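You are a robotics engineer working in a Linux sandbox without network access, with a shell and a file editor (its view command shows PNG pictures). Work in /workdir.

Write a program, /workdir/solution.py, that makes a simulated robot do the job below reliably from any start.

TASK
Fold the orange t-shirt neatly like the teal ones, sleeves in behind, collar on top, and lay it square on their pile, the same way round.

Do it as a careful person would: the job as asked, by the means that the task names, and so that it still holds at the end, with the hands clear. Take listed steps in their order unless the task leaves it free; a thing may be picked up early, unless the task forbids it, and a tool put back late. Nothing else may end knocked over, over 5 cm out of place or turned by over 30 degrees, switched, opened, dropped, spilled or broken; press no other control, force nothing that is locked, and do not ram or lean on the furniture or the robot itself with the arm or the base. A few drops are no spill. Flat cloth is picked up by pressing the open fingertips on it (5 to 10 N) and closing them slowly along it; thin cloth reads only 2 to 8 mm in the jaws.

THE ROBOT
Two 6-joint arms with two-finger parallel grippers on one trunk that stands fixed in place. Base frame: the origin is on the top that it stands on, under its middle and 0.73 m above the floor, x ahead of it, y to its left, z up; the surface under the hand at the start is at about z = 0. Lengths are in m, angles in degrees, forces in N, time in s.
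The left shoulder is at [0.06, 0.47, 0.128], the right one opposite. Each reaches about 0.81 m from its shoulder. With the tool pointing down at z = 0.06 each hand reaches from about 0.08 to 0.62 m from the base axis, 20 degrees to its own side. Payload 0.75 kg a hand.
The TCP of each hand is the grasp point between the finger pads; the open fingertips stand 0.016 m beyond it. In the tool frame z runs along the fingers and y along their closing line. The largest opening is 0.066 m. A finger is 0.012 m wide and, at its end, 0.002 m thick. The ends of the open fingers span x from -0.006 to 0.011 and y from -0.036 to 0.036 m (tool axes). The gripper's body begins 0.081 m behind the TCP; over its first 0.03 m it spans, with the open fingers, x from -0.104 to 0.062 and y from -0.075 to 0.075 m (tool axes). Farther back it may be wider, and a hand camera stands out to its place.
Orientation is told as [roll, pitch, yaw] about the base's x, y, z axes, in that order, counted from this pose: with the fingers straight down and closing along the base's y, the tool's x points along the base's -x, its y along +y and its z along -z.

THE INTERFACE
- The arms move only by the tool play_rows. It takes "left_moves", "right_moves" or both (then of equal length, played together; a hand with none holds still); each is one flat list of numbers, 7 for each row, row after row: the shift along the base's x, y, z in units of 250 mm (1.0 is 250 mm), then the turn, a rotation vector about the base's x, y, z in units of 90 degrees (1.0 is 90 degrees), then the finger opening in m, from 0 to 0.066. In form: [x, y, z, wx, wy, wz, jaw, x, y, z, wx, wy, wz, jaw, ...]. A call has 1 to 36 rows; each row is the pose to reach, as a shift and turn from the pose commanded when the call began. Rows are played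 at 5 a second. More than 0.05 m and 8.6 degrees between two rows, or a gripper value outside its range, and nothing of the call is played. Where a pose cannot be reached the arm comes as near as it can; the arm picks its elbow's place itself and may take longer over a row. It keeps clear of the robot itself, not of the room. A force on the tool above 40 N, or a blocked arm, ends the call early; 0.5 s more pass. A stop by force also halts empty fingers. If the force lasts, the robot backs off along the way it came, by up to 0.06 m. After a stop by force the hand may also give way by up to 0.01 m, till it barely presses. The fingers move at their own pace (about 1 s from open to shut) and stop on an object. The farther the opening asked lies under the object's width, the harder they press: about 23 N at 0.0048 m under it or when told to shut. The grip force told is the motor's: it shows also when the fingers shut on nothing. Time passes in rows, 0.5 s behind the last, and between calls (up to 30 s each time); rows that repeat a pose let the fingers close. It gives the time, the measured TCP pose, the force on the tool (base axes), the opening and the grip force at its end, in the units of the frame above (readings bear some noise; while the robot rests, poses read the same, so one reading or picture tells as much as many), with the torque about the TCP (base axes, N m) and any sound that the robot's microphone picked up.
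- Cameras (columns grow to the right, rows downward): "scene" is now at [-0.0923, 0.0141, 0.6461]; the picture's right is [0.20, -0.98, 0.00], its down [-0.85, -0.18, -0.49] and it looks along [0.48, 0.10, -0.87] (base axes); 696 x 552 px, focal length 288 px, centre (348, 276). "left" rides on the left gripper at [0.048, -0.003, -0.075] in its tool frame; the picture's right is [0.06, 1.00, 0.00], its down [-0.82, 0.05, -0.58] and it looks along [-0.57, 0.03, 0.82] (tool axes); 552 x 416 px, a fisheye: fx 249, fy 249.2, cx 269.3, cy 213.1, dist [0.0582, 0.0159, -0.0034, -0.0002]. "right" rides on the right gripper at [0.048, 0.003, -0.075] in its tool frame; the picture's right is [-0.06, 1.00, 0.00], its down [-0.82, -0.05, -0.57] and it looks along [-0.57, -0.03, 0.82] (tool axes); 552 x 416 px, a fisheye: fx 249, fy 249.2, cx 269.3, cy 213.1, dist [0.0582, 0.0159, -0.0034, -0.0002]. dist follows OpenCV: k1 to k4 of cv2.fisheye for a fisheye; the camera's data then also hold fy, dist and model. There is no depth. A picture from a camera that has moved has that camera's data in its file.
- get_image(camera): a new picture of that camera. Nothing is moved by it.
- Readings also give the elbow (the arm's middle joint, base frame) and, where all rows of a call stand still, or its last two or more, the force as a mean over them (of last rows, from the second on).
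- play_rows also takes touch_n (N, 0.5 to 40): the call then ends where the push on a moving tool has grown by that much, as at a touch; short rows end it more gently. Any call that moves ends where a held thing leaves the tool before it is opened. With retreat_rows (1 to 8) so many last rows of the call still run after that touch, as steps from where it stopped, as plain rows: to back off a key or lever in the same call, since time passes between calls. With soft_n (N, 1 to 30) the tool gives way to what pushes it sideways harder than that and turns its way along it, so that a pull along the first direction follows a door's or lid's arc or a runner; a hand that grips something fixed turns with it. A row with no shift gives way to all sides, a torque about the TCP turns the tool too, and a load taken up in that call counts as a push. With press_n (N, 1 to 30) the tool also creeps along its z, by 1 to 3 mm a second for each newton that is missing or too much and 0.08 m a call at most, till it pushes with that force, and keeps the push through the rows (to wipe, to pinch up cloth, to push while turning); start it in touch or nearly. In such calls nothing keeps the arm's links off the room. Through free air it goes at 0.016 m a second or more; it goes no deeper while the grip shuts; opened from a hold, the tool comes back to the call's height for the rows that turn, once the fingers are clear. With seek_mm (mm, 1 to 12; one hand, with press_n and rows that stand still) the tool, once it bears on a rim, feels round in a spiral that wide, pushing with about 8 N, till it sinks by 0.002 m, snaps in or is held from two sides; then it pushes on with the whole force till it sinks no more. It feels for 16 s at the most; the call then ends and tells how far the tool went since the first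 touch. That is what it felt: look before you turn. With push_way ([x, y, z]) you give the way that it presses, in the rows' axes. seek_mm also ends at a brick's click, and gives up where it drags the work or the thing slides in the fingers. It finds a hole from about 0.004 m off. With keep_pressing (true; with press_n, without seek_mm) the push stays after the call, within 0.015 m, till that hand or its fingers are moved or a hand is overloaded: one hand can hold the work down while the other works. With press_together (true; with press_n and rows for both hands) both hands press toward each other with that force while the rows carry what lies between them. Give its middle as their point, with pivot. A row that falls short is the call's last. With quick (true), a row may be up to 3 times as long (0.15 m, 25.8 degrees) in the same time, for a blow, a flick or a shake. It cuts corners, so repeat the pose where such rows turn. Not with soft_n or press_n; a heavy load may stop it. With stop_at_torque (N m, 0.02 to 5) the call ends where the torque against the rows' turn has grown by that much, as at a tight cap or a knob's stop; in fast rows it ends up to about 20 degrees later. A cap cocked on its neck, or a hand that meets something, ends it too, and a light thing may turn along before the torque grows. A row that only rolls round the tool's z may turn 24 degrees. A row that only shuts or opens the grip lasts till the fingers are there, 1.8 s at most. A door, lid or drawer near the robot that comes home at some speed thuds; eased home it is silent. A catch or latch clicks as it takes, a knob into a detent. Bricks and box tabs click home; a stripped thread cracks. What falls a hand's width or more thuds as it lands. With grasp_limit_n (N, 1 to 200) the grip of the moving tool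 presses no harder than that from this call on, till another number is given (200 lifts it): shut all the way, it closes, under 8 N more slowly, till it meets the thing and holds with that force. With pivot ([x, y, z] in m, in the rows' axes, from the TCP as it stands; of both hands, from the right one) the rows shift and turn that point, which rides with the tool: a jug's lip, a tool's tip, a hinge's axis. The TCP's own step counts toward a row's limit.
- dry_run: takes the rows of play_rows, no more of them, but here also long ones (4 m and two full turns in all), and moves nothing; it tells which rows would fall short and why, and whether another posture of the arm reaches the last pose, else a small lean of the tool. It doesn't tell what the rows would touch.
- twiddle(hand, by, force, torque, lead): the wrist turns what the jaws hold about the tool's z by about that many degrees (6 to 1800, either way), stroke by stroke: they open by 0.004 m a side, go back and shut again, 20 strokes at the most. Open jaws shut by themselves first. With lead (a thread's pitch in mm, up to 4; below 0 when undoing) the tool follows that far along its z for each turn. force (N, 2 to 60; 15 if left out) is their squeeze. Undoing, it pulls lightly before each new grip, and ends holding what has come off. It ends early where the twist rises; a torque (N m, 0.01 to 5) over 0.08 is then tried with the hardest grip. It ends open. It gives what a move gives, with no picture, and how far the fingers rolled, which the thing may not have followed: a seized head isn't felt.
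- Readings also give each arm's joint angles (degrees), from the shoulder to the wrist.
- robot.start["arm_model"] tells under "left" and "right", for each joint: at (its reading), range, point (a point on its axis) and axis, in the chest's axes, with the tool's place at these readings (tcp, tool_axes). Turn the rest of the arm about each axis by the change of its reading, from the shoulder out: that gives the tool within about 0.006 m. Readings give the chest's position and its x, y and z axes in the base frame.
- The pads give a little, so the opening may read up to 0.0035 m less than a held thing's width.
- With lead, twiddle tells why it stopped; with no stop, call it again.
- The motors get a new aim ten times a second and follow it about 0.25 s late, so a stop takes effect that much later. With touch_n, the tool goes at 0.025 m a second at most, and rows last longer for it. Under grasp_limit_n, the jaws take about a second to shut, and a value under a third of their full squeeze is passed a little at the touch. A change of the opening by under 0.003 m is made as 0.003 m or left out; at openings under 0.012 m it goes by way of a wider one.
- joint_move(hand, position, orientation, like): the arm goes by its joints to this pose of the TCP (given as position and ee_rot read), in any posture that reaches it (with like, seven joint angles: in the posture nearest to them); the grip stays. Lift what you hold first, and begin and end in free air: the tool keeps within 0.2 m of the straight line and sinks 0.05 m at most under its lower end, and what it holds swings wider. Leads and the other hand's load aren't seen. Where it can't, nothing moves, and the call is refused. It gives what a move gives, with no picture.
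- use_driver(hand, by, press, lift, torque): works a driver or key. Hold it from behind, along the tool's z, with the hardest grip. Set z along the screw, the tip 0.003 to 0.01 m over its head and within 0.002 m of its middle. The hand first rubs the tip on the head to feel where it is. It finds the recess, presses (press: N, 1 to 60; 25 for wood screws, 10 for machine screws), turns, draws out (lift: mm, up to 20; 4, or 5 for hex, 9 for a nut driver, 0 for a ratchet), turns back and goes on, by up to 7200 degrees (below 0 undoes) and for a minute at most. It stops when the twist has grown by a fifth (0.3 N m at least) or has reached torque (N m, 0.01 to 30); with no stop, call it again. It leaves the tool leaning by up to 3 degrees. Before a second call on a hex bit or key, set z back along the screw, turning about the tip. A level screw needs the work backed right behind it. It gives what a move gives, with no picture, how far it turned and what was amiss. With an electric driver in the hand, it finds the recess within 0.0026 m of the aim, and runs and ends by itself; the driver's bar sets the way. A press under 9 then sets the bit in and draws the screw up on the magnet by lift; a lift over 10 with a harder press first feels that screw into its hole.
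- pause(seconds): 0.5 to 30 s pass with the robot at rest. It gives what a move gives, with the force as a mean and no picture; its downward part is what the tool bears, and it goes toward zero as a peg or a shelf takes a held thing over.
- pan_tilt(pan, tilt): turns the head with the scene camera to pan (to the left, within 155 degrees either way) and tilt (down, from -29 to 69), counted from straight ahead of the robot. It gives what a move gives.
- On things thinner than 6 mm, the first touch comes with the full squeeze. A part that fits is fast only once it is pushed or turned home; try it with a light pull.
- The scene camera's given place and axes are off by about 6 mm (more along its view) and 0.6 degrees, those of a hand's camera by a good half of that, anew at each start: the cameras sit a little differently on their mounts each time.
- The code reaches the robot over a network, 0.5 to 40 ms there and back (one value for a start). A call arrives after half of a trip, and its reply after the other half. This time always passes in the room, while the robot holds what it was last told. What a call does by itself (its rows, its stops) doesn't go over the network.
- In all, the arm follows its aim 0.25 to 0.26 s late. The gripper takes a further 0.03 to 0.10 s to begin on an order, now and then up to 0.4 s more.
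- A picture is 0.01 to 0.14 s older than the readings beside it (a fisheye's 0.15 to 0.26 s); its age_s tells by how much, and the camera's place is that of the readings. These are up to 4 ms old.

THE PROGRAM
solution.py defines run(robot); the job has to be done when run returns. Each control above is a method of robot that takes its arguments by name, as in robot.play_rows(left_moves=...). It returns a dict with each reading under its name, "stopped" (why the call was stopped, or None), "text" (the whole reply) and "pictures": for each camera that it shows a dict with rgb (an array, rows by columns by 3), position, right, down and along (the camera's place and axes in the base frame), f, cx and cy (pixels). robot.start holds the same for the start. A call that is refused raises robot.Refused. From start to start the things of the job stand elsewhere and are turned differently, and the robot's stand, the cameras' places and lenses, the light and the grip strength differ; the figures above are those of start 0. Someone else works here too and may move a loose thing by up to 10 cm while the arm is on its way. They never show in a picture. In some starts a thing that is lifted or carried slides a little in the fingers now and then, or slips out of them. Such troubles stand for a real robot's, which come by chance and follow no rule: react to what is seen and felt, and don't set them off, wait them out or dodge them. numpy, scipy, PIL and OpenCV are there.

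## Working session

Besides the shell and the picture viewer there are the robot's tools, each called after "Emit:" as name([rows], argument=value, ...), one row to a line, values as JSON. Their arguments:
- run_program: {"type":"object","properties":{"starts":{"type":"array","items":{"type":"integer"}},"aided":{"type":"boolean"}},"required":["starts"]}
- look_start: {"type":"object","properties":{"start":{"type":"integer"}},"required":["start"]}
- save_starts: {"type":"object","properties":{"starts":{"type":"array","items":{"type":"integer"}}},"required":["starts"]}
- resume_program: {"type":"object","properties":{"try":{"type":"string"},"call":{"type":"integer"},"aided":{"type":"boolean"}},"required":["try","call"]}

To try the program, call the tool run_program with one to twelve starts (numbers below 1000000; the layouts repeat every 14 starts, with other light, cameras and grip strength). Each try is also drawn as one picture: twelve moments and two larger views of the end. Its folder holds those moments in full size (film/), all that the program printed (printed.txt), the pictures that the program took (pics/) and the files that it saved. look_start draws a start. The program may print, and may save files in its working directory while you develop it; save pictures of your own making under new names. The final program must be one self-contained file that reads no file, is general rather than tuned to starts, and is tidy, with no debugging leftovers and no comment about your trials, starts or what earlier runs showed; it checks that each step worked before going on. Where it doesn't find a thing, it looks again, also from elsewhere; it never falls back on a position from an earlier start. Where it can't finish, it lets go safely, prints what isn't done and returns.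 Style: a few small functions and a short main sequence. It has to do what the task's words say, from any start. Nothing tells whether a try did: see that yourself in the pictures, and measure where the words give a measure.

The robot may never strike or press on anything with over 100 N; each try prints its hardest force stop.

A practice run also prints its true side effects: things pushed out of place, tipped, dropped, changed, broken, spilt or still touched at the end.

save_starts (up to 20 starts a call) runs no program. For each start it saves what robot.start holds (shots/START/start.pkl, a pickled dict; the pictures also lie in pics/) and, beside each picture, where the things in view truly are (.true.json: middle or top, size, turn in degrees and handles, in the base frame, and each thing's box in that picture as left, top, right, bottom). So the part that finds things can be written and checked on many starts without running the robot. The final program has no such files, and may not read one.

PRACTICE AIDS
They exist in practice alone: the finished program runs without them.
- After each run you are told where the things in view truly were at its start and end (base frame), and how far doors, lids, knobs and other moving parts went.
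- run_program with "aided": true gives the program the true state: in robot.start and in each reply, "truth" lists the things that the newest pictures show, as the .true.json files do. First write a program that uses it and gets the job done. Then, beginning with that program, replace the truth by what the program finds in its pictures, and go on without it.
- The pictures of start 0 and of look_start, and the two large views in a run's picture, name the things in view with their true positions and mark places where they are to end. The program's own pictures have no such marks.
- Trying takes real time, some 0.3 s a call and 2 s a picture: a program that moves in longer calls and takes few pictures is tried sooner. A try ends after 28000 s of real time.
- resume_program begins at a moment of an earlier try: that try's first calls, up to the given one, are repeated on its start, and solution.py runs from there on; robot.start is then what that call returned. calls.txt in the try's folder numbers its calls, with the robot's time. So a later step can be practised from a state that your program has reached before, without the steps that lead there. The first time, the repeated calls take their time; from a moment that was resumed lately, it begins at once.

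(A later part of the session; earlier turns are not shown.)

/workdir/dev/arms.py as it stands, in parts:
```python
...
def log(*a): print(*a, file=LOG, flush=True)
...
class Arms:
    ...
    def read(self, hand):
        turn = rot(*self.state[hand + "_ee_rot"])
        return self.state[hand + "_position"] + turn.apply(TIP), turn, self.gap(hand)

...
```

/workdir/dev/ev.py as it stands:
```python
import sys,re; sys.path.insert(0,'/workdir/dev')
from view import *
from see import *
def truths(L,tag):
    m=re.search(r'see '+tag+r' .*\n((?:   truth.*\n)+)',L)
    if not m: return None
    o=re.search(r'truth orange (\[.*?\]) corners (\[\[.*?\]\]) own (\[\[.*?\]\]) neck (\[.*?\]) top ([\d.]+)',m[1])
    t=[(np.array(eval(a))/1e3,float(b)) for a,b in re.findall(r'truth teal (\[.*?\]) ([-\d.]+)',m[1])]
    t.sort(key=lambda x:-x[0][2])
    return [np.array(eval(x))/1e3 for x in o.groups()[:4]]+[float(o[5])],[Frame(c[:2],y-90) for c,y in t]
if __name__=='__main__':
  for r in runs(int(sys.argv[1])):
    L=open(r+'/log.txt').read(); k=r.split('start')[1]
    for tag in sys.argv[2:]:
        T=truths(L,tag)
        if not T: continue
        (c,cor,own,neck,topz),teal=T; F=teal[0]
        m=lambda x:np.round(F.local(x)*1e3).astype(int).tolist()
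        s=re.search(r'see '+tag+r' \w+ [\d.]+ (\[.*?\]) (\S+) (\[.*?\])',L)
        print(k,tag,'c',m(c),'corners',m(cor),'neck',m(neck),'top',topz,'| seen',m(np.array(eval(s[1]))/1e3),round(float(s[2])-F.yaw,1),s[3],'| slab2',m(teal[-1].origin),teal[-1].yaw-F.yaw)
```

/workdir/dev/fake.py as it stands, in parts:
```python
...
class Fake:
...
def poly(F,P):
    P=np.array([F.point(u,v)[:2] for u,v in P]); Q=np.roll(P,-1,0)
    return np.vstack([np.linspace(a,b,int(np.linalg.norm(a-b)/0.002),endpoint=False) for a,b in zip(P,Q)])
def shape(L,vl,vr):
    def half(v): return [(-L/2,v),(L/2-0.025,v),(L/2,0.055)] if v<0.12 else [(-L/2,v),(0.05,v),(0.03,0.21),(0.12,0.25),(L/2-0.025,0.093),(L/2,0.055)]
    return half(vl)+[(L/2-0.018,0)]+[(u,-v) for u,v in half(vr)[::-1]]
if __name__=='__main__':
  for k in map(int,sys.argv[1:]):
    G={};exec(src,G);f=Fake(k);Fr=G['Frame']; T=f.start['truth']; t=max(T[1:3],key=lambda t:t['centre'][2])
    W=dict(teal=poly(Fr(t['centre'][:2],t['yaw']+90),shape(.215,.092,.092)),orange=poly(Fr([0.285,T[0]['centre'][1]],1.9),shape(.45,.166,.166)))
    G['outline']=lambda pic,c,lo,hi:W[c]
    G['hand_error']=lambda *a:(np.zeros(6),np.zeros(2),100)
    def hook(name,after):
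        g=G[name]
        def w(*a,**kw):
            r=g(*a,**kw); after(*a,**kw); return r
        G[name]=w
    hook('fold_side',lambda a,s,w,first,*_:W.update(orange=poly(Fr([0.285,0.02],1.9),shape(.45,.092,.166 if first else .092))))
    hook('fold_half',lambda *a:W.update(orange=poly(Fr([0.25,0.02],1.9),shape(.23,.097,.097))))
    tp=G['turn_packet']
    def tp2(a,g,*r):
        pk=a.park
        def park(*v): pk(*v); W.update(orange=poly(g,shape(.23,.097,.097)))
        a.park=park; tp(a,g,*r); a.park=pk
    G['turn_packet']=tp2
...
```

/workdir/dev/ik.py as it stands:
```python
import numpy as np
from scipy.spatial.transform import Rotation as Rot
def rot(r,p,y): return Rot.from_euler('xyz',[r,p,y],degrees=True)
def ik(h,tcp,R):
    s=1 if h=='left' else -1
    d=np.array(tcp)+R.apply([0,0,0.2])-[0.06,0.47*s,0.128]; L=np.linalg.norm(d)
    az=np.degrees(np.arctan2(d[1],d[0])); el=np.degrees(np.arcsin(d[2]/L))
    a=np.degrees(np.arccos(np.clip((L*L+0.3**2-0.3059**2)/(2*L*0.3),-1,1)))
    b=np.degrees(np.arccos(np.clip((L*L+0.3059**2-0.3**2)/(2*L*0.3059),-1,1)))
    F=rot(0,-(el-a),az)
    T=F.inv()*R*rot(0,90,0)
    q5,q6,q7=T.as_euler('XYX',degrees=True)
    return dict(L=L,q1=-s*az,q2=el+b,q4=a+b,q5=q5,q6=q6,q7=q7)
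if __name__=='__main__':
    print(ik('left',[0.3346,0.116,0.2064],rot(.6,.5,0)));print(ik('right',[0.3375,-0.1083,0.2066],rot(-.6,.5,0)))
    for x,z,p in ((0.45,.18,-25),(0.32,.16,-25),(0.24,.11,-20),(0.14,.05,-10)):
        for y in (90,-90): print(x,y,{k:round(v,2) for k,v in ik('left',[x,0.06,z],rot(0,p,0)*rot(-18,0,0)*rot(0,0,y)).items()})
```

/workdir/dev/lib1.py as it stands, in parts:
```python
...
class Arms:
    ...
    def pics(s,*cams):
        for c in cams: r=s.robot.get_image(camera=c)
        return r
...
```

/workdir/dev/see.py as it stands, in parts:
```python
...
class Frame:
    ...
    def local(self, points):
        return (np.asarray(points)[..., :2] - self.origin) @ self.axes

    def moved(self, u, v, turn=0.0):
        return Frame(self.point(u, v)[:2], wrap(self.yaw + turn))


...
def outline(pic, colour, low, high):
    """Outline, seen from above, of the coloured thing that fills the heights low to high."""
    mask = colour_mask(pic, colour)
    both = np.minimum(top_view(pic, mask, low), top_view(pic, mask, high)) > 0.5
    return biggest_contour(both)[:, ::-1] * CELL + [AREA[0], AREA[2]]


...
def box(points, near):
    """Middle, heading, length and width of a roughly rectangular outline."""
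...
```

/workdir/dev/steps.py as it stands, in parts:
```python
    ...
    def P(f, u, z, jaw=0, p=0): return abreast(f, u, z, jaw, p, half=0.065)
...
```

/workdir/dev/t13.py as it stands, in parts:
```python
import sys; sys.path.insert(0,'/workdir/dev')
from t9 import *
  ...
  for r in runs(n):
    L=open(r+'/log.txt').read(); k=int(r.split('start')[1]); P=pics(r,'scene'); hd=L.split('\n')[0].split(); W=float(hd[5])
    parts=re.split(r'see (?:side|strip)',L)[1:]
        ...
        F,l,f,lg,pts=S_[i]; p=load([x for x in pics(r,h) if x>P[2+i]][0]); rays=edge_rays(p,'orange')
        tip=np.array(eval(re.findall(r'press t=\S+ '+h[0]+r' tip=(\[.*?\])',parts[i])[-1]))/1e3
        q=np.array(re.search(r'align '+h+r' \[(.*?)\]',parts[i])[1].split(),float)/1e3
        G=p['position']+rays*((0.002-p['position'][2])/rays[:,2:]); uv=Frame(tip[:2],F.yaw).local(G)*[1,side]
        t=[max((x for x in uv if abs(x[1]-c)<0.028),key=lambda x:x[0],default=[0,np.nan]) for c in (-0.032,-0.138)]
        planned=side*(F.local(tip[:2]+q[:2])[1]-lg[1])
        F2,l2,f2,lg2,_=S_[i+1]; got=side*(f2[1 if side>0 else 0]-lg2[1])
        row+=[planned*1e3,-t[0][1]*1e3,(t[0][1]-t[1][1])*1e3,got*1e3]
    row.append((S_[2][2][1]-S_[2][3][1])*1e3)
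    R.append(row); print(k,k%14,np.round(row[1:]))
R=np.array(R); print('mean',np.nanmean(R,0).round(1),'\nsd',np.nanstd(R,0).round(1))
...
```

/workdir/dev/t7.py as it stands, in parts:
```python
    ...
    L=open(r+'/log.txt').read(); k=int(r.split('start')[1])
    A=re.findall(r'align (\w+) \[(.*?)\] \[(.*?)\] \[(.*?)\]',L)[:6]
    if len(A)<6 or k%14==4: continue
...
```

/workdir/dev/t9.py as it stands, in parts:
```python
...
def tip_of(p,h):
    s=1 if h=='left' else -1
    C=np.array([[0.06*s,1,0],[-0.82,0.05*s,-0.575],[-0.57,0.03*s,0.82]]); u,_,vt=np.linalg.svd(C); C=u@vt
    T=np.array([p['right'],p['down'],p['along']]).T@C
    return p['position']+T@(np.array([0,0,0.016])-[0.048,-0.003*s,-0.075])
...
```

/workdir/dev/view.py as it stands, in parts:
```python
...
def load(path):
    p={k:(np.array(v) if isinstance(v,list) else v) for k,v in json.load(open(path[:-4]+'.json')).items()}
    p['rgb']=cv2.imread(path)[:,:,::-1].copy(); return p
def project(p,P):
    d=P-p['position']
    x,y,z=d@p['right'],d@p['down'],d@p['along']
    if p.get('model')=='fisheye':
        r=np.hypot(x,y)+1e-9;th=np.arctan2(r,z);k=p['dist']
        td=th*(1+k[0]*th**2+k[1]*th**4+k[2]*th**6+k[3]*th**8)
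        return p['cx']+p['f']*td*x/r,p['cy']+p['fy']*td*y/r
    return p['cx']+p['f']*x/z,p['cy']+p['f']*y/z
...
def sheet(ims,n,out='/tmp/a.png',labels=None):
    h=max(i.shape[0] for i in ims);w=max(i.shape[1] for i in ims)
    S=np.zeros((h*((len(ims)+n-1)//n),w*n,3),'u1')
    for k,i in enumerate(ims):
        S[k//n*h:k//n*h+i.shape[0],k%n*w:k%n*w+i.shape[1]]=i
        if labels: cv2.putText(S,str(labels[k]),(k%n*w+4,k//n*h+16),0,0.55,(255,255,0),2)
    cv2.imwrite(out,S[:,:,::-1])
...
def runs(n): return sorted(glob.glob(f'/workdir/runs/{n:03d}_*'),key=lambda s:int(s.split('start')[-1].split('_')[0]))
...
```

```bash
cd /workdir && python3 - <<'E'
s=open('dev/t13.py').read()
s=s.replace("""        G=p['position']+rays""","""        qr=np.array(re.search(r'align '+h+r' \\[.*?\\] \\[(.*?)\\]',parts[i])[1].split(),float)*MASK; T=Rot.from_rotvec(np.radians(qr)); t0=tip_of(p,h)
        rays=T.apply(rays); p['position']=t0+T.apply(p['position']-t0)
        G=p['position']+rays""").replace("R=[]\n","R=[]; MASK=eval(os.environ['M'])\n").replace("; print(k,k%14,np.round(row[1:]))","")
s=s.replace("t=[max((x for x in uv if abs(x[1]-c)<0.028),key=lambda x:x[0],default=[0,np.nan]) for c in (-0.032,-0.138)]","t=[peak(uv,c) for c in (-0.032,-0.138)]")
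s=s.replace("R=[];","""def peak(uv,c):
    x=uv[abs(uv[:,1]-c)<0.03]
    if not len(x): return [0,np.nan]
    return np.average(x,0,np.exp((x[:,0]-x[:,0].max())/float(os.environ['S'])))
R=[];""")
open('dev/t14.py','w').write(s)
E
for m in "[0,0,0]" "[0,0,1]" "[1,1,1]"; do for s in 0.0001 0.002; do echo $m $s; M=$m S=$s python3 dev/t14.py 14 15 16 | tail -2; done; done
cat > dev/t15.py <<'E'
import sys; sys.path.insert(0,'/workdir/dev')
from t9 import *
from ev import truths
def ink(p,F,z,hu,hv):
    g=np.mgrid[-hu:hu:0.001,-hv:hv:0.001]; W=np.stack(g,-1)@F.axes.T+F.origin
    u,v=project(p,np.dstack([W,np.full_like(g[0],z)])); red=cv2.GaussianBlur(cv2.remap(p['rgb'][...,0].astype('f4'),u.astype('f4'),v.astype('f4'),1),(0,0),1.2)
    cl=cv2.morphologyEx(red,cv2.MORPH_CLOSE,np.ones((15,15))); return 1-red/(cl+1),cl,cv2.remap(p['rgb'],u.astype('f4'),v.astype('f4'),1)
R=[];ims=[]
for n in map(int,sys.argv[1:]):
  for r in runs(n):
    L=open(r+'/log.txt').read(); k=int(r.split('start')[1]); P=pics(r,'scene'); U=truths(L,'laid')
    if not U or k==73: continue
    sp=load(P[4]); pts=outline(sp,'orange',0.002,0.01); F,l,w=box(pts,0); ridge=F.moved(l/2-0.214,0)
    part=L[L.index('see strip'):]; (c,cor,own,neck,topz),_=truths(L,'strip'); d0=F.local(own[:2]).mean(0)[1]-F.local(neck)[1]
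    (c2,cor2,own2,neck2,top2),teal=U; d1=-(teal[0].local(own2[:2]).mean(0)-teal[0].local(neck2))[1]
    row=[k,(d1-d0)*1e3]; us=[]
    for h,s in (('left',1),('right',-1)):
        p=load([x for x in pics(r,h) if x>P[4]][0]); tip=np.array(eval(re.findall(r'press t=\S+ '+h[0]+r' tip=(\[.*?\])',part[:part.index('shut')])[-1]))/1e3
        m=re.search(r'align '+h+r' \[(.*?)\] \[(.*?)\]',part); q=np.array(m[1].split(),float)/1e3; qr=np.array(m[2].split(),float)
        mid=ridge.moved(0.03,s*0.03)
        patch,cl,rgb=ink(p,mid,0.008,0.04,0.035); free=cv2.erode((cl>0.6*np.percentile(cl,80)).astype('u1'),np.ones((5,5)))
        big=ink(sp,mid,0.008,0.07,0.06)
        M=np.nan_to_num(cv2.matchTemplate(big[0],patch,cv2.TM_CCOEFF_NORMED,mask=free),posinf=0); sh=(np.array(np.unravel_index(M.argmax(),M.shape))-(30,25))
        row+=[ridge.local(tip)[0]*1e3+sh[0],ridge.local(tip[:2]+q[:2])[0]*1e3,qr[1],M.max()*100]
        if len(ims)<16: ims+=[ink(p,ridge,0.008,0.1,0.1)[2][::-1,::-1]]
    R.append(row); print(np.round(row))
R=np.array(R); print('skew',R[:,1].mean(),R[:,1].std())
for name,x in (('print',R[:,2]-R[:,6]),('edge',R[:,3]-R[:,7]),('tilt',R[:,4]-R[:,8])): print(name,x.mean().round(1),x.std().round(1),np.corrcoef(x,R[:,1])[0,1].round(2),np.polyfit(x,R[:,1],1).round(2))
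sheet(ims,6)
E
python3 dev/t15.py 15 16
```

```text
[0,0,0] 0.0001
corr planned 0.34 collar tip 0.82 [ 0.79 62.99] sd got-planned 6.9 sd got-tip 4.5 mean 56.4
corr planned 0.56 collar tip 0.74 [ 0.73 59.98] sd got-planned 7.3 sd got-tip 6.3 mean 50.4
[0,0,0] 0.002
corr planned 0.34 collar tip 0.8 [ 0.97 56.75] sd got-planned 6.9 sd got-tip 4.4 mean 55.8
corr planned 0.56 collar tip 0.73 [ 0.78 58.2 ] sd got-planned 7.3 sd got-tip 6.2 mean 50.3
[0,0,1] 0.0001
corr planned 0.34 collar tip 0.81 [ 0.85 60.71] sd got-planned 6.9 sd got-tip 4.4 mean 55.8
corr planned 0.56 collar tip 0.74 [ 0.82 58.09] sd got-planned 7.3 sd got-tip 6.1 mean 51.8
[0,0,1] 0.002
corr planned 0.34 collar tip 0.8 [ 0.97 56.45] sd got-planned 6.9 sd got-tip 4.4 mean 55.5
corr planned 0.56 collar tip 0.72 [ 0.84 57.14] sd got-planned 7.3 sd got-tip 6.2 mean 51.4
[1,1,1] 0.0001
corr planned 0.34 collar tip 0.83 [ 0.82 61.61] sd got-planned 6.9 sd got-tip 4.3 mean 55.8
corr planned 0.56 collar tip 0.75 [ 0.8  60.91] sd got-planned 7.3 sd got-tip 6.1 mean 54.4
[1,1,1] 0.002
corr planned 0.34 collar tip 0.84 [ 0.98 56.11] sd got-planned 6.9 sd got-tip 3.9 mean 55.4
corr planned 0.56 collar tip 0.75 [ 0.82 60.03] sd got-planned 7.3 sd got-tip 6.0 mean 54.3
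[57. 18.  1.  4. -7. 48.  2.  1.  1. 76.]
[58. 16.  7. -0.  1. 69. 18.  1.  0. 67.]
[ 59. -29. -10.   2.   3.  58. -19.   2.   2.  72.]
[ 60.   9. -13.   0.   3.  49. -10.   1.  -1.  74.]
[ 61. -29.   5.   3.  -0.  48. -10.   3.  -1.  62.]
[62. 23.  2.  1.  0. 41.  7.  2.  1. 42.]
[ 63. -21.   9.   3.  -0.  47.  -3.   4.   1.  53.]
[64.  6. -4.  2. -1. 61. -3.  1. -1. 75.]
[65.  4. -0.  3. -2. 67. -2.  1. -1. 52.]
[ 66.  33. -51.  -1.   2.  51.  -1.   2.  -1.  38.]
[68. 23. -1.  2. -1. 58. -0.  1. -3. 62.]
[ 69.   0. -10.   0.  -2.  53. -10.   0.  -2.  56.]
[ 70. -19.   3.   2.  -0.  54.  -3.   1.  -2.  65.]
[71. 11. -8.  3. -4. 62.  4.  3.  1. 55.]
[ 72. -18. -10.   2.   3.  69.  -4.   1.   3.  52.]
[74. 18.  6.  2. -0. 56.  7.  2. -2. 62.]
skew 2.8976228412662266 19.281099126069726
print -2.8 14.0 -0.69 [-0.95  0.23]
edge -0.0 1.5 -0.18 [-2.27  2.86]
tilt -0.1 2.8 -0.07 [-0.51  2.84]
```

View /tmp/a.png

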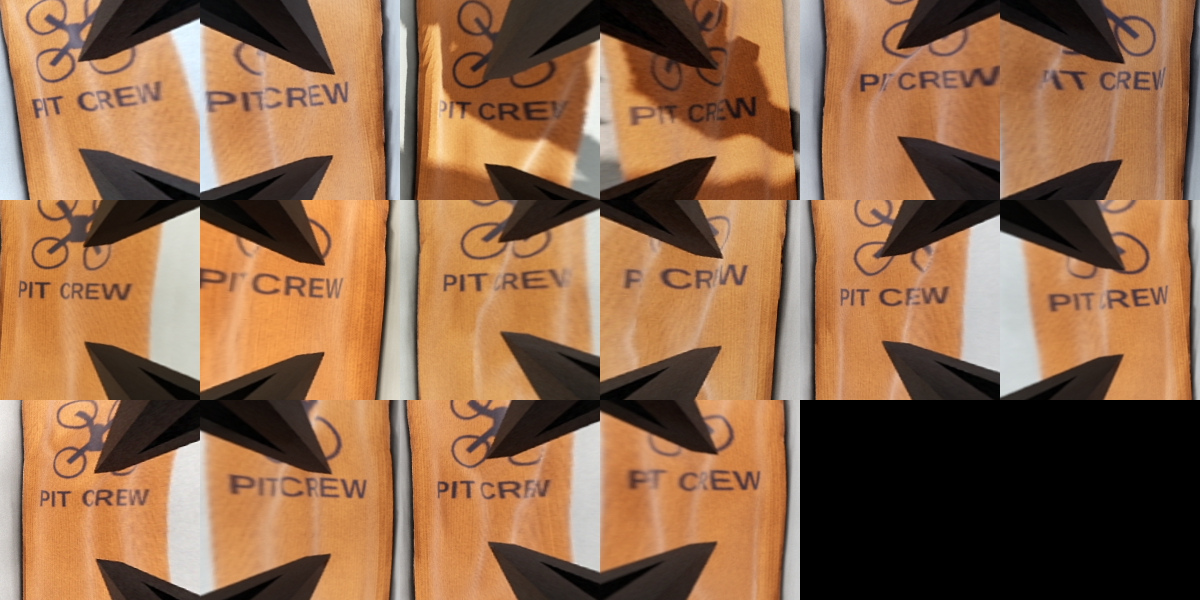

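```bash
cd /workdir && python3 - <<'E'
s=open('dev/t15.py').read()
a=s.index("        mid=ridge.moved"); b=s.index("        if len(ims)<16")
s=s[:a]+"""        T=Rot.from_rotvec(np.radians(qr*MASK)); t0=tip_of(p,h); q=q*[1,1,MASK[0]]
        p={**p,'position':t0+q+T.apply(p['position']-t0),**{a:T.apply(p[a]) for a in ('right','down','along')}}
        mid=ridge.moved(U0,s*V0)
        patch,cl,rgb=ink(p,mid,0.008,HU,HV); free=cv2.erode((cl>0.6*np.percentile(cl,80)).astype('u1'),np.ones((5,5)))
        big=ink(sp,mid,0.008,HU+0.02,HV+0.01)
        M=np.nan_to_num(cv2.matchTemplate(big[0],patch,cv2.TM_CCOEFF_NORMED,mask=free),posinf=0); sh=(np.array(np.unravel_index(M.argmax(),M.shape))-(20,10))
        e=ridge.local(tip[:2]+q[:2])[0]*1e3
        row+=[e+sh[0],e,qr[1],M.max()*100]
"""+s[b:]
s=s.replace("R=[];ims=[]","R=[];ims=[]; MASK,U0,V0,HU,HV=eval(os.environ['M'])").replace("; print(np.round(row))","; os.environ.get('V') and print(np.round(row))").replace("print('skew',R[:,1].mean(),R[:,1].std())","print('score',np.sort(R[:,[5,9]].ravel())[[0,1,2,15]].round())")
s=s.replace(",('edge',R[:,3]-R[:,7]),('tilt',R[:,4]-R[:,8]))",",)").replace("np.polyfit(x,R[:,1],1).round(2))","np.polyfit(x,R[:,1],1).round(2),'rest',(R[:,1]-np.polyval(np.polyfit(x,R[:,1],1),x)).std().round(1))").replace("sheet(ims,6)","")
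open('dev/t16.py','w').write(s)
E
for m in "[1,1,1],0.03,0.03,0.04,0.035" "[0,0,1],0.03,0.03,0.04,0.035" "[0,0,0],0.03,0.03,0.04,0.035" "[1,1,1],0.015,0.045,0.03,0.025" "[0,0,1],0.015,0.045,0.03,0.025" "[0,0,0],0.015,0.045,0.03,0.025" "[0,0,1],0.015,0.03,0.03,0.04" "[0,0,1],0.03,0.04,0.05,0.03"; do echo $m; M=$m python3 dev/t16.py 15 16; done; V=1 M="[0,0,1],0.015,0.045,0.03,0.025" python3 dev/t16.py 15 16
```

```text
[1,1,1],0.03,0.03,0.04,0.035
score [41. 43. 47. 60.]
print -3.1 6.9 -0.76 [-2.11 -3.61] rest 12.6
[0,0,1],0.03,0.03,0.04,0.035
score [26. 34. 36. 56.]
print -0.8 7.6 -0.75 [-1.91  1.32] rest 12.7
[0,0,0],0.03,0.03,0.04,0.035
score [31. 34. 38. 55.]
print -1.3 7.9 -0.73 [-1.78  0.53] rest 13.2
[1,1,1],0.015,0.045,0.03,0.025
score [53. 55. 55. 73.]
print -4.3 7.2 -0.73 [-1.96 -5.45] rest 13.1
[0,0,1],0.015,0.045,0.03,0.025
score [41. 43. 51. 63.]
print -2.3 7.5 -0.65 [-1.66 -0.97] rest 14.7
[0,0,0],0.015,0.045,0.03,0.025
score [41. 43. 49. 64.]
print -2.4 9.1 -0.64 [-1.35 -0.34] rest 14.8
[0,0,1],0.015,0.03,0.03,0.04
score [41. 45. 45. 56.]
print -1.8 7.5 -0.68 [-1.75 -0.3 ] rest 14.2
[0,0,1],0.03,0.04,0.05,0.03
score [36. 39. 39. 53.]
print -0.4 7.0 -0.67 [-1.84  2.18] rest 14.3
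[57. 18.  0.  4. -7. 58.  2.  1.  1. 87.]
[58. 16.  4. -0.  1. 73. 18.  1.  0. 63.]
[ 59. -29.  -9.   2.   3.  67. -18.   2.   2.  79.]
[ 60.   9. -18.   0.   3.  55.  -7.   1.  -1.  55.]
[ 61. -29.   7.   3.  -0.  55.  -7.   3.  -1.  58.]
[62. 23. -2.  1.  0. 43.  2.  2.  1. 53.]
[ 63. -21.   2.   3.  -0.  62.  -3.   4.   1.  76.]
[64.  6. -4.  2. -1. 78. -3.  1. -1. 73.]
[65.  4. -2.  3. -2. 85. -1.  1. -1. 63.]
[ 66.  33. -16.  -1.   2.  51. -18.   2.  -1.  86.]
[68. 23. -3.  2. -1. 56.  1.  1. -3. 85.]
[ 69.   0. -13.   0.  -2.  85.  -6.   0.  -2.  56.]
[ 70. -19.   1.   2.  -0.  72.  -3.   1.  -2.  55.]
[71. 11. -6.  3. -4. 76.  4.  3.  1. 56.]
[ 72. -18. -10.   2.   3.  91.  -7.   1.   3.  69.]
[74. 18. -1.  2. -0. 41. 11.  2. -2. 62.]
score [41. 43. 51. 63.]
print -2.3 7.5 -0.65 [-1.66 -0.97] rest 14.7
```

```bash
cd /workdir && grep -B1 "ALIGN FAILED" runs/01[456]_*/log.txt | grep align; python3 - <<'E'
import re,glob,numpy as np
D={}
for f in glob.glob('/workdir/runs/01[56]_*/log.txt'):
    for part in re.split(r'\nsee ',open(f).read())[1:]:
        for m in re.findall(r'align \w+ \[(.*?)\] \[.*?\] \[(.*?)\] (\d+)',part):
            D.setdefault(part.split()[0],[]).append([np.hypot(*np.array(m[0].split(),float)[:2]),*map(float,m[1].split()),int(m[2])])
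for k,v in D.items(): print(k,len(v),np.percentile(v,[0,50,90,100],axis=0).T.round(1).tolist())
for tag in ('packet','home','laid','end'):
    N=[(int(a),int(b)) for f in glob.glob('/workdir/runs/01[456]_*/log.txt') for a,b in re.findall(r'see '+tag+r' .*notch (-?\d+) (-?\d+)',open(f).read())]
    print(tag,sorted(abs(a-b) for a,b in N)[:14],len(N), sorted(b-a for a,b in N)[:5])
for tag in ('side','strip','packet','home','laid','end'):
    N=np.array([list(map(float,m)) for f in glob.glob('/workdir/runs/01[56]_*/log.txt') for m in re.findall(r'see '+tag+r' .*\[(\d+), (\d+)\] fill (\S+)',open(f).read())])
    print(tag,np.percentile(N,[0,10,50,90,100],axis=0).T.round(2).tolist())
E
```

```text
runs/014_start46/log.txt-  align left [-12.1  14.7   5.2] [0.3 0.8 1.9] [4.2 6.7] 77
runs/014_start53/log.txt-  align left [-1.4 17.4  0.8] [-2.4 -1.7 -1. ] [ 3.1 26. ] 144
side 80 [[0.7, 9.6, 20.8, 28.7], [0.5, 0.7, 0.9, 1.4], [0.6, 1.0, 1.6, 47.8], [145.0, 179.0, 207.0, 282.0]]
strip 40 [[2.5, 13.5, 19.6, 22.6], [0.4, 0.9, 1.2, 1.4], [0.7, 1.6, 2.8, 4.8], [76.0, 98.5, 135.4, 160.0]]
packet 29 [[1.8, 9.0, 18.3, 25.9], [0.9, 1.1, 1.3, 1.9], [1.3, 1.9, 2.2, 3.8], [151.0, 174.0, 190.4, 199.0]]
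push 20 [[4.6, 9.9, 20.3, 24.9], [0.7, 0.9, 1.1, 1.3], [1.0, 1.4, 1.7, 2.0], [53.0, 78.5, 84.6, 92.0]]
staged 40 [[1.8, 8.6, 22.1, 26.8], [0.9, 1.3, 1.8, 2.5], [1.5, 2.4, 7.2, 14.6], [84.0, 121.5, 151.1, 168.0]]
laid 17 [[4.4, 19.9, 28.9, 30.3], [0.6, 1.2, 1.8, 2.1], [1.1, 2.0, 3.5, 7.2], [59.0, 73.0, 91.2, 104.0]]
mid 16 [[0.8, 10.6, 23.8, 29.1], [0.7, 1.0, 1.8, 1.9], [1.3, 1.7, 3.8, 6.9], [49.0, 67.0, 84.0, 104.0]]
packet [6, 6, 7, 7, 8, 8, 8, 8, 8, 9, 9, 9, 9, 9] 65 [-16, -15, -15, -15, -14]
home [4, 4, 4, 5, 5, 5, 5, 6, 6, 6, 6, 6, 6, 7] 32 [4, 4, 4, 5, 5]
laid [0, 1, 3, 3, 4, 4, 4, 4, 4, 4, 5, 5, 6, 6] 17 [-3, 0, 1, 3, 4]
end [0, 0, 0, 0, 0, 2, 2, 3, 3, 3, 3, 4, 5, 5] 28 [-14, -11, -7, -3, -3]
side [[434.0, 438.0, 445.0, 450.1, 458.0], [241.0, 247.9, 293.5, 336.0, 341.0], [1.0, 1.02, 1.04, 1.06, 1.07]]
strip [[422.0, 426.0, 433.5, 438.7, 449.0], [159.0, 166.8, 174.0, 179.2, 186.0], [0.94, 0.95, 0.97, 0.98, 0.98]]
packet [[207.0, 211.2, 227.0, 241.0, 255.0], [163.0, 166.2, 180.0, 191.0, 196.0], [0.9, 0.91, 0.93, 0.95, 0.96]]
home [[209.0, 209.9, 212.0, 217.0, 220.0], [178.0, 180.9, 182.0, 187.1, 190.0], [0.91, 0.93, 0.94, 0.94, 0.94]]
laid [[225.0, 227.2, 239.0, 244.8, 262.0], [164.0, 178.0, 188.0, 197.8, 200.0], [0.88, 0.89, 0.91, 0.92, 0.94]]
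end [[219.0, 221.0, 232.5, 242.0, 287.0], [160.0, 176.0, 185.5, 196.5, 201.0], [0.9, 0.9, 0.92, 0.95, 0.97]]
```

```bash
cd /workdir && python3 - <<'E'
s=open('dev/t14.py').read()
s=s.replace("got*1e3]","got*1e3]; X.append((i,got*1e3+t[0][1]*1e3,side*qr[0],side*(qr[0]+eval(re.findall(r'press t=\\S+ '+h[0]+r' .*rot=(\\[.*?\\])',parts[i])[-1])[0]),float(re.findall(r'shut t=\\S+ '+h[0]+r' .*gap=(\\S+)',parts[i])[-1])*1e3,eval(re.findall(r'press t=\\S+ '+h[0]+r' .*F=(\\[.*?\\])',parts[i])[-1])[2],t[0][0]*1e3))").replace("R=[];","X=[];R=[];")
s+="""
X=np.array(X)
for i in (0,1):
    x=X[X[:,0]==i]
    for j,n in ((2,'tilt'),(3,'tilt+read'),(4,'gap'),(5,'force'),(6,'u')): print(i,n,x[:,j].mean().round(1),x[:,j].std().round(1),np.corrcoef(x[:,j],x[:,1])[0,1].round(2),np.polyfit(x[:,j],x[:,1],1).round(1))
"""
open('/tmp/t.py','w').write(s)
E
M="[1,1,1]" S=0.002 python3 /tmp/t.py 14 15 16
```

```text
mean [ 58.9  86.9  32.8 102.   88.3  82.7  32.2 106.1  86.5  86.7] 
sd [9.9 2.6 6.3 4.1 7.3 5.  8.  8.4 8.8 8.3]
corr planned 0.34 collar tip 0.84 [ 0.98 56.11] sd got-planned 6.9 sd got-tip 3.9 mean 55.4
corr planned 0.56 collar tip 0.75 [ 0.82 60.03] sd got-planned 7.3 sd got-tip 6.0 mean 54.3
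0 tilt -0.2 1.3 -0.08 [-0.2 55.4]
0 tilt+read -1.4 1.1 -0.15 [-0.5 54.6]
0 gap 3.8 0.7 -0.17 [-0.9 59. ]
0 force 12.1 1.7 0.0 [ 0.  55.3]
0 u 61.2 5.0 -0.09 [-0.1 59.9]
1 tilt 2.3 2.2 0.2 [ 0.5 53.1]
1 tilt+read 0.9 2.0 0.21 [ 0.6 53.7]
1 gap 4.0 1.1 0.08 [ 0.5 52.5]
1 force 11.4 1.7 0.3 [ 1.1 42.1]
1 u 67.9 5.4 -0.32 [-0.4 78.2]
```

```bash
cd /workdir && python3 - <<'E'
s=open('dev/fake.py').read()
s=s[:s.index("if __name__=='__main__':")]+'''if __name__=='__main__':
  for k in map(int,sys.argv[1:]):
    G={};exec(src,G);f=Fake(k);Fr=G['Frame']; T=f.start['truth']; t=max(T[1:3],key=lambda t:t['centre'][2]); f.st['text']=''; f.st['stopped']=None
    y0=T[0]['centre'][1]
    W=dict(teal=poly(Fr(t['centre'][:2],t['yaw']+90),shape(.215,.092,.092)),orange=poly(Fr([0.285,y0],1.9),shape(.45,.166,.166)))
    G['outline']=lambda pic,th:W[th.colour]
    G['match_view']=lambda *a:None
    pk=G['Arms'].park
    def park(a,*v):
        pk(a,*v); fr=sys._getframe(1); n=fr.f_code.co_name; L=fr.f_locals
        if n=='fold_side': W.update(orange=poly(Fr([0.285,max(y0+0.02,0.02)],1.9),shape(.45,.087,.166 if L['side']>0 else .087)))
        if n=='fold_half': W.update(orange=poly(Fr([0.25,0.02],1.9),shape(.23,.095,.095)))
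        if n=='turn_packet': W.update(orange=poly(L['goal'].moved(0,0,180),shape(.23,.095,.095)))
        if n=='push_pile': W[L['sight'].thing.colour]=poly(L['frames'][-1].moved(0,0,180),shape(.215,.092,.092))
        if n=='lay_on_pile': W.update(orange=W['teal'])
    G['Arms'].park=park
    G['run'](f);print(k,round(f.t)); os.system('grep -E "TROUBLE|  home " log.txt | tail -1')
'''
open('dev/fake.py','w').write(s)
E
python3 dev/fake.py 0 1 2 3 4 5 6 7 8 9 10 11 12 13 2>&1 | cut -c1-250
```

```text
  home [-1, 0, 0] clearance 0
  home [-21, 0, 0] clearance 20
  home [-19, 0, 0] clearance 18
  home [-1, 0, 0] clearance 0
  home [-21, 0, 0] clearance 20
  home [-1, 0, 0] clearance 0
  home [-21, 0, 0] clearance 20
  home [-21, 0, 0] clearance 20
  home [-1, 0, 0] clearance 0
  home [-1, 0, 0] clearance 0
  home [-1, 0, 0] clearance 0
  home [-1, 0, 0] clearance 0
  home [-1, 0, 0] clearance 0
  home [-1, 0, 0] clearance 0
The shirt lies folded on the pile
0 126
The shirt lies folded on the pile
1 125
The shirt lies folded on the pile
2 126
The shirt lies folded on the pile
3 125
The shirt lies folded on the pile
4 125
The shirt lies folded on the pile
5 126
The shirt lies folded on the pile
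6 125
The shirt lies folded on the pile
7 126
The shirt lies folded on the pile
8 125
The shirt lies folded on the pile
9 126
The shirt lies folded on the pile
10 125
The shirt lies folded on the pile
11 125
The shirt lies folded on the pile
12 126
The shirt lies folded on the pile
13 125
```

```bash
cd /workdir && python3 - <<'E'
s=open('dev/steps.py').read()
s=s.replace('''    clearance = np.clip(0.25 + job.home.local(SHOULDER["left"])[0], 0, 0.02)
''','''    to_base = np.maximum(np.abs(job.home.local(SHOULDER["left"])) - [0.125, 0.1], 0)
    clearance = np.clip(0.125 - np.hypot(*to_base), 0, 0.018)
''')
open('dev/steps.py','w').write(s)
E
python3 dev/build.py; python3 dev/fake.py 0 1 2 4 6 7 9 2>&1 | grep -v "lies"
```

```text
  home [-1, 0, 0] clearance 0
  home [-19, 0, 0] clearance 18
  home [-19, 0, 0] clearance 18
  home [-1, 0, 0] clearance 0
  home [-19, 0, 0] clearance 18
  home [-19, 0, 0] clearance 18
  home [-1, 0, 0] clearance 0
0 126
1 125
2 126
4 125
6 125
7 126
9 126
```

Emit:
run_program(starts=[76,77,78,79,80,81,82,83,84,85,86,88], aided=true)

```text
start 76: the program ran to its end; ended at 143 s after 92 calls; force stops 0; side effects: none; picture: runs/018_start76/film.png
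truly, at the start (base frame, m): orange t-shirt middle [0.291, 0.0, 0.002], its own corners (two of the hem, then the upper outer ends) [[0.054, 0.159, 0.002], [0.065, -0.174, 0.002], [0.415, -0.248, 0.003], [0.397, 0.256, 0.003]], the middle of its top edge [0.494, 0.007, 0.002], 100% lying open; folded teal t-shirt middle [0.298, 0.426, 0.031], turned 104.0 degrees; folded teal t-shirt middle [0.299, 0.417, 0.01], turned 101.0 degrees
truly, at the end (base frame, m): orange t-shirt middle [0.329, 0.439, 0.053], its own corners (two of the hem, then the upper outer ends) [[0.234, 0.413, 0.052], [0.226, 0.459, 0.052], [0.293, 0.424, 0.055], [0.312, 0.425, 0.061]], the middle of its top edge [0.221, 0.424, 0.05], 27% lying open; folded teal t-shirt middle [0.31, 0.427, 0.031], turned 99.0 degrees; folded teal t-shirt middle [0.309, 0.418, 0.01], turned 102.0 degrees
The shirt lies folded on the pile

start 77: the program ran to its end; ended at 151 s after 96 calls; force stops 0; side effects: none; picture: runs/018_start77/film.png
truly, at the start (base frame, m): orange t-shirt middle [0.291, 0.0, 0.002], its own corners (two of the hem, then the upper outer ends) [[0.054, 0.159, 0.002], [0.065, -0.174, 0.002], [0.415, -0.248, 0.003], [0.397, 0.256, 0.003]], the middle of its top edge [0.494, 0.007, 0.002], 100% lying open; folded teal t-shirt middle [0.286, 0.418, 0.031], turned 90.0 degrees; folded teal t-shirt middle [0.287, 0.416, 0.01], turned 88.0 degrees
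truly, at the end (base frame, m): orange t-shirt middle [0.319, 0.428, 0.054], its own corners (two of the hem, then the upper outer ends) [[0.224, 0.412, 0.052], [0.223, 0.477, 0.052], [0.289, 0.409, 0.054], [0.292, 0.508, 0.053]], the middle of its top edge [0.205, 0.413, 0.045], 27% lying open; folded teal t-shirt middle [0.306, 0.428, 0.031], turned 87.0 degrees; folded teal t-shirt middle [0.306, 0.431, 0.01], turned 86.0 degrees
trouble fold_side the shirt has been moved
trouble fold_side the shirt has been moved
The shirt lies folded on the pile

start 78: the program ran to its end; ended at 151 s after 96 calls; force stops 0; side effects: none; picture: runs/018_start78/film.png
truly, at the start (base frame, m): orange t-shirt middle [0.291, 0.0, 0.002], its own corners (two of the hem, then the upper outer ends) [[0.054, 0.159, 0.002], [0.065, -0.174, 0.002], [0.415, -0.248, 0.003], [0.397, 0.256, 0.003]], the middle of its top edge [0.494, 0.007, 0.002], 100% lying open; folded teal t-shirt middle [0.354, 0.435, 0.031], turned 86.0 degrees; folded teal t-shirt middle [0.355, 0.435, 0.01], turned 84.0 degrees
truly, at the end (base frame, m): orange t-shirt middle [0.381, 0.445, 0.052], its own corners (two of the hem, then the upper outer ends) [[0.277, 0.432, 0.05], [0.288, 0.49, 0.053], [0.346, 0.428, 0.057], [0.361, 0.41, 0.063]], the middle of its top edge [0.271, 0.476, 0.048], 28% lying open; folded teal t-shirt middle [0.365, 0.43, 0.031], turned 82.0 degrees; folded teal t-shirt middle [0.365, 0.437, 0.01], turned 82.0 degrees
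The shirt lies folded on the pile

start 79: the program ran to its end; ended at 168 s after 109 calls; force stops 0; side effects: none; picture: runs/018_start79/film.png
truly, at the start (base frame, m): orange t-shirt middle [0.291, 0.0, 0.002], its own corners (two of the hem, then the upper outer ends) [[0.054, 0.159, 0.002], [0.065, -0.174, 0.002], [0.415, -0.248, 0.003], [0.397, 0.256, 0.003]], the middle of its top edge [0.494, 0.007, 0.002], 100% lying open; folded teal t-shirt middle [0.312, 0.388, 0.031], turned 84.0 degrees; folded teal t-shirt middle [0.314, 0.391, 0.01], turned 81.0 degrees
truly, at the end (base frame, m): orange t-shirt middle [0.323, 0.402, 0.053], its own corners (two of the hem, then the upper outer ends) [[0.218, 0.399, 0.05], [0.237, 0.457, 0.051], [0.285, 0.37, 0.054], [0.293, 0.46, 0.054]], the middle of its top edge [0.215, 0.411, 0.049], 27% lying open; folded teal t-shirt middle [0.308, 0.398, 0.031], turned 78.0 degrees; folded teal t-shirt middle [0.311, 0.407, 0.01], turned 79.0 degrees
trouble fold_side the shirt has been moved
The shirt lies folded on the pile

start 80: the program ran to its end; ended at 145 s after 93 calls; force stops 0; side effects: none; picture: runs/018_start80/film.png
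truly, at the start (base frame, m): orange t-shirt middle [0.291, 0.0, 0.002], its own corners (two of the hem, then the upper outer ends) [[0.054, 0.159, 0.002], [0.065, -0.174, 0.002], [0.415, -0.248, 0.003], [0.397, 0.256, 0.003]], the middle of its top edge [0.494, 0.007, 0.002], 100% lying open; folded teal t-shirt middle [0.342, 0.417, 0.031], turned 98.0 degrees; folded teal t-shirt middle [0.342, 0.409, 0.01], turned 95.0 degrees
truly, at the end (base frame, m): orange t-shirt middle [0.339, 0.436, 0.052], its own corners (two of the hem, then the upper outer ends) [[0.248, 0.409, 0.052], [0.245, 0.457, 0.052], [0.3, 0.368, 0.055], [0.289, 0.484, 0.051]], the middle of its top edge [0.227, 0.421, 0.043], 27% lying open; folded teal t-shirt middle [0.328, 0.418, 0.031], turned 97.0 degrees; folded teal t-shirt middle [0.325, 0.411, 0.01], turned 98.0 degrees
The shirt lies folded on the pile

start 81: the program ran to its end; ended at 162 s after 101 calls; force stops 0; side effects: none; picture: runs/018_start81/film.png
truly, at the start (base frame, m): orange t-shirt middle [0.291, 0.0, 0.002], its own corners (two of the hem, then the upper outer ends) [[0.054, 0.159, 0.002], [0.065, -0.174, 0.002], [0.415, -0.248, 0.003], [0.397, 0.256, 0.003]], the middle of its top edge [0.494, 0.007, 0.002], 100% lying open; folded teal t-shirt middle [0.365, 0.432, 0.031], turned 73.0 degrees; folded teal t-shirt middle [0.366, 0.427, 0.01], turned 70.0 degrees
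truly, at the end (base frame, m): orange t-shirt middle [0.389, 0.434, 0.053], its own corners (two of the hem, then the upper outer ends) [[0.31, 0.444, 0.049], [0.322, 0.487, 0.056], [0.324, 0.397, 0.055], [0.361, 0.44, 0.06]], the middle of its top edge [0.281, 0.486, 0.042], 29% lying open; folded teal t-shirt middle [0.38, 0.427, 0.031], turned 65.0 degrees; folded teal t-shirt middle [0.384, 0.424, 0.01], turned 64.0 degrees
trouble fold_side the shirt has been moved
The shirt lies folded on the pile

start 82: the program ran to its end; ended at 157 s after 96 calls; force stops 0; side effects: none; picture: runs/018_start82/film.png
truly, at the start (base frame, m): orange t-shirt middle [0.291, 0.0, 0.002], its own corners (two of the hem, then the upper outer ends) [[0.054, 0.159, 0.002], [0.065, -0.174, 0.002], [0.415, -0.248, 0.003], [0.397, 0.256, 0.003]], the middle of its top edge [0.494, 0.007, 0.002], 100% lying open; folded teal t-shirt middle [0.311, 0.4, 0.031], turned 72.0 degrees; folded teal t-shirt middle [0.313, 0.395, 0.01], turned 70.0 degrees
truly, at the end (base frame, m): orange t-shirt middle [0.342, 0.423, 0.053], its own corners (two of the hem, then the upper outer ends) [[0.241, 0.449, 0.05], [0.261, 0.476, 0.052], [0.28, 0.406, 0.055], [0.33, 0.49, 0.051]], the middle of its top edge [0.238, 0.462, 0.05], 27% lying open; folded teal t-shirt middle [0.314, 0.414, 0.031], turned 68.0 degrees; folded teal t-shirt middle [0.316, 0.413, 0.01], turned 68.0 degrees
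The shirt lies folded on the pile

start 83: the program ran to its end; ended at 141 s after 88 calls; force stops 0; side effects: none; picture: runs/018_start83/film.png
truly, at the start (base frame, m): orange t-shirt middle [0.291, 0.0, 0.002], its own corners (two of the hem, then the upper outer ends) [[0.054, 0.159, 0.002], [0.065, -0.174, 0.002], [0.415, -0.248, 0.003], [0.397, 0.256, 0.003]], the middle of its top edge [0.494, 0.007, 0.002], 100% lying open; folded teal t-shirt middle [0.356, 0.444, 0.031], turned 73.0 degrees; folded teal t-shirt middle [0.358, 0.44, 0.01], turned 70.0 degrees
truly, at the end (base frame, m): orange t-shirt middle [0.388, 0.437, 0.053], its own corners (two of the hem, then the upper outer ends) [[0.279, 0.436, 0.051], [0.312, 0.503, 0.052], [0.369, 0.426, 0.05], [0.375, 0.499, 0.05]], the middle of its top edge [0.284, 0.481, 0.048], 28% lying open; folded teal t-shirt middle [0.37, 0.432, 0.031], turned 66.0 degrees; folded teal t-shirt middle [0.374, 0.429, 0.01], turned 66.0 degrees
The shirt lies folded on the pile

start 84: the program ran to its end; ended at 269 s after 176 calls; force stops 0; side effects: none; picture: runs/018_start84/film.png
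truly, at the start (base frame, m): orange t-shirt middle [0.291, 0.0, 0.002], its own corners (two of the hem, then the upper outer ends) [[0.054, 0.159, 0.002], [0.065, -0.174, 0.002], [0.415, -0.248, 0.003], [0.397, 0.256, 0.003]], the middle of its top edge [0.494, 0.007, 0.002], 100% lying open; folded teal t-shirt middle [0.311, 0.426, 0.031], turned 71.0 degrees; folded teal t-shirt middle [0.313, 0.42, 0.01], turned 69.0 degrees
truly, at the end (base frame, m): orange t-shirt middle [0.175, -0.107, 0.015], its own corners (two of the hem, then the upper outer ends) [[0.227, -0.152, 0.001], [0.189, -0.087, 0.001], [0.171, -0.155, 0.017], [0.143, -0.133, 0.022]], the middle of its top edge [0.069, -0.15, 0.002], 26% lying open; folded teal t-shirt middle [0.303, 0.442, 0.031], turned 69.0 degrees; folded teal t-shirt middle [0.302, 0.439, 0.01], turned 69.0 degrees
trouble lay_on_pile the fingers did not get hold of the cloth
trouble lay_on_pile the fingers did not get hold of the cloth
trouble lay_on_pile the fingers did not get hold of the cloth
trouble lay_on_pile the fingers did not get hold of the cloth
trouble lay_on_pile the fingers did not get hold of the cloth
Not done: Draw the folded shirt onto the pile (the fingers did not get hold of the cloth)
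Not done: the shirt is not on the pile

start 85: the program ran to its end; ended at 164 s after 104 calls; force stops 0; side effects: none; picture: runs/018_start85/film.png
truly, at the start (base frame, m): orange t-shirt middle [0.291, 0.0, 0.002], its own corners (two of the hem, then the upper outer ends) [[0.054, 0.159, 0.002], [0.065, -0.174, 0.002], [0.415, -0.248, 0.003], [0.397, 0.256, 0.003]], the middle of its top edge [0.494, 0.007, 0.002], 100% lying open; folded teal t-shirt middle [0.305, 0.4, 0.031], turned 111.0 degrees; folded teal t-shirt middle [0.307, 0.396, 0.01], turned 108.0 degrees
truly, at the end (base frame, m): orange t-shirt middle [0.365, 0.428, 0.054], its own corners (two of the hem, then the upper outer ends) [[0.269, 0.384, 0.051], [0.28, 0.399, 0.051], [0.321, 0.418, 0.063], [0.357, 0.388, 0.061]], the middle of its top edge [0.254, 0.424, 0.049], 26% lying open; folded teal t-shirt middle [0.347, 0.409, 0.031], turned 100.0 degrees; folded teal t-shirt middle [0.347, 0.404, 0.01], turned 101.0 degrees
The shirt lies folded on the pile

start 86: the program ran to its end; ended at 165 s after 100 calls; force stops 0; side effects: none; picture: runs/018_start86/film.png
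truly, at the start (base frame, m): orange t-shirt middle [0.291, 0.0, 0.002], its own corners (two of the hem, then the upper outer ends) [[0.054, 0.159, 0.002], [0.065, -0.174, 0.002], [0.415, -0.248, 0.003], [0.397, 0.256, 0.003]], the middle of its top edge [0.494, 0.007, 0.002], 100% lying open; folded teal t-shirt middle [0.283, 0.381, 0.031], turned 84.0 degrees; folded teal t-shirt middle [0.285, 0.383, 0.01], turned 81.0 degrees
truly, at the end (base frame, m): orange t-shirt middle [0.294, 0.381, 0.053], its own corners (two of the hem, then the upper outer ends) [[0.188, 0.385, 0.049], [0.218, 0.452, 0.051], [0.242, 0.354, 0.055], [0.257, 0.447, 0.051]], the middle of its top edge [0.179, 0.362, 0.05], 29% lying open; folded teal t-shirt middle [0.274, 0.382, 0.031], turned 80.0 degrees; folded teal t-shirt middle [0.272, 0.387, 0.01], turned 82.0 degrees
The shirt lies folded on the pile

start 88: the program ran to its end; ended at 151 s after 99 calls; force stops 0; side effects: none; picture: runs/018_start88/film.png
truly, at the start (base frame, m): orange t-shirt middle [0.291, -0.1, 0.002], its own corners (two of the hem, then the upper outer ends) [[0.054, 0.059, 0.002], [0.065, -0.274, 0.002], [0.415, -0.348, 0.003], [0.397, 0.156, 0.003]], the middle of its top edge [0.494, -0.093, 0.002], 100% lying open; folded teal t-shirt middle [0.268, 0.3, 0.031], turned 113.0 degrees; folded teal t-shirt middle [0.271, 0.298, 0.01], turned 110.0 degrees
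truly, at the end (base frame, m): orange t-shirt middle [0.281, 0.309, 0.053], its own corners (two of the hem, then the upper outer ends) [[0.198, 0.266, 0.05], [0.179, 0.317, 0.052], [0.269, 0.245, 0.055], [0.255, 0.287, 0.061]], the middle of its top edge [0.171, 0.282, 0.043], 27% lying open; folded teal t-shirt middle [0.277, 0.288, 0.031], turned 111.0 degrees; folded teal t-shirt middle [0.281, 0.292, 0.01], turned 110.0 degrees; clothes peg middle [0.39, 0.56, 0.005], turned 110.0 degrees; clothes peg middle [0.31, 0.58, 0.005], turned 55.0 degrees; clothes peg middle [0.22, 0.56, 0.005], turned 165.0 degrees
The shirt lies folded on the pile
```

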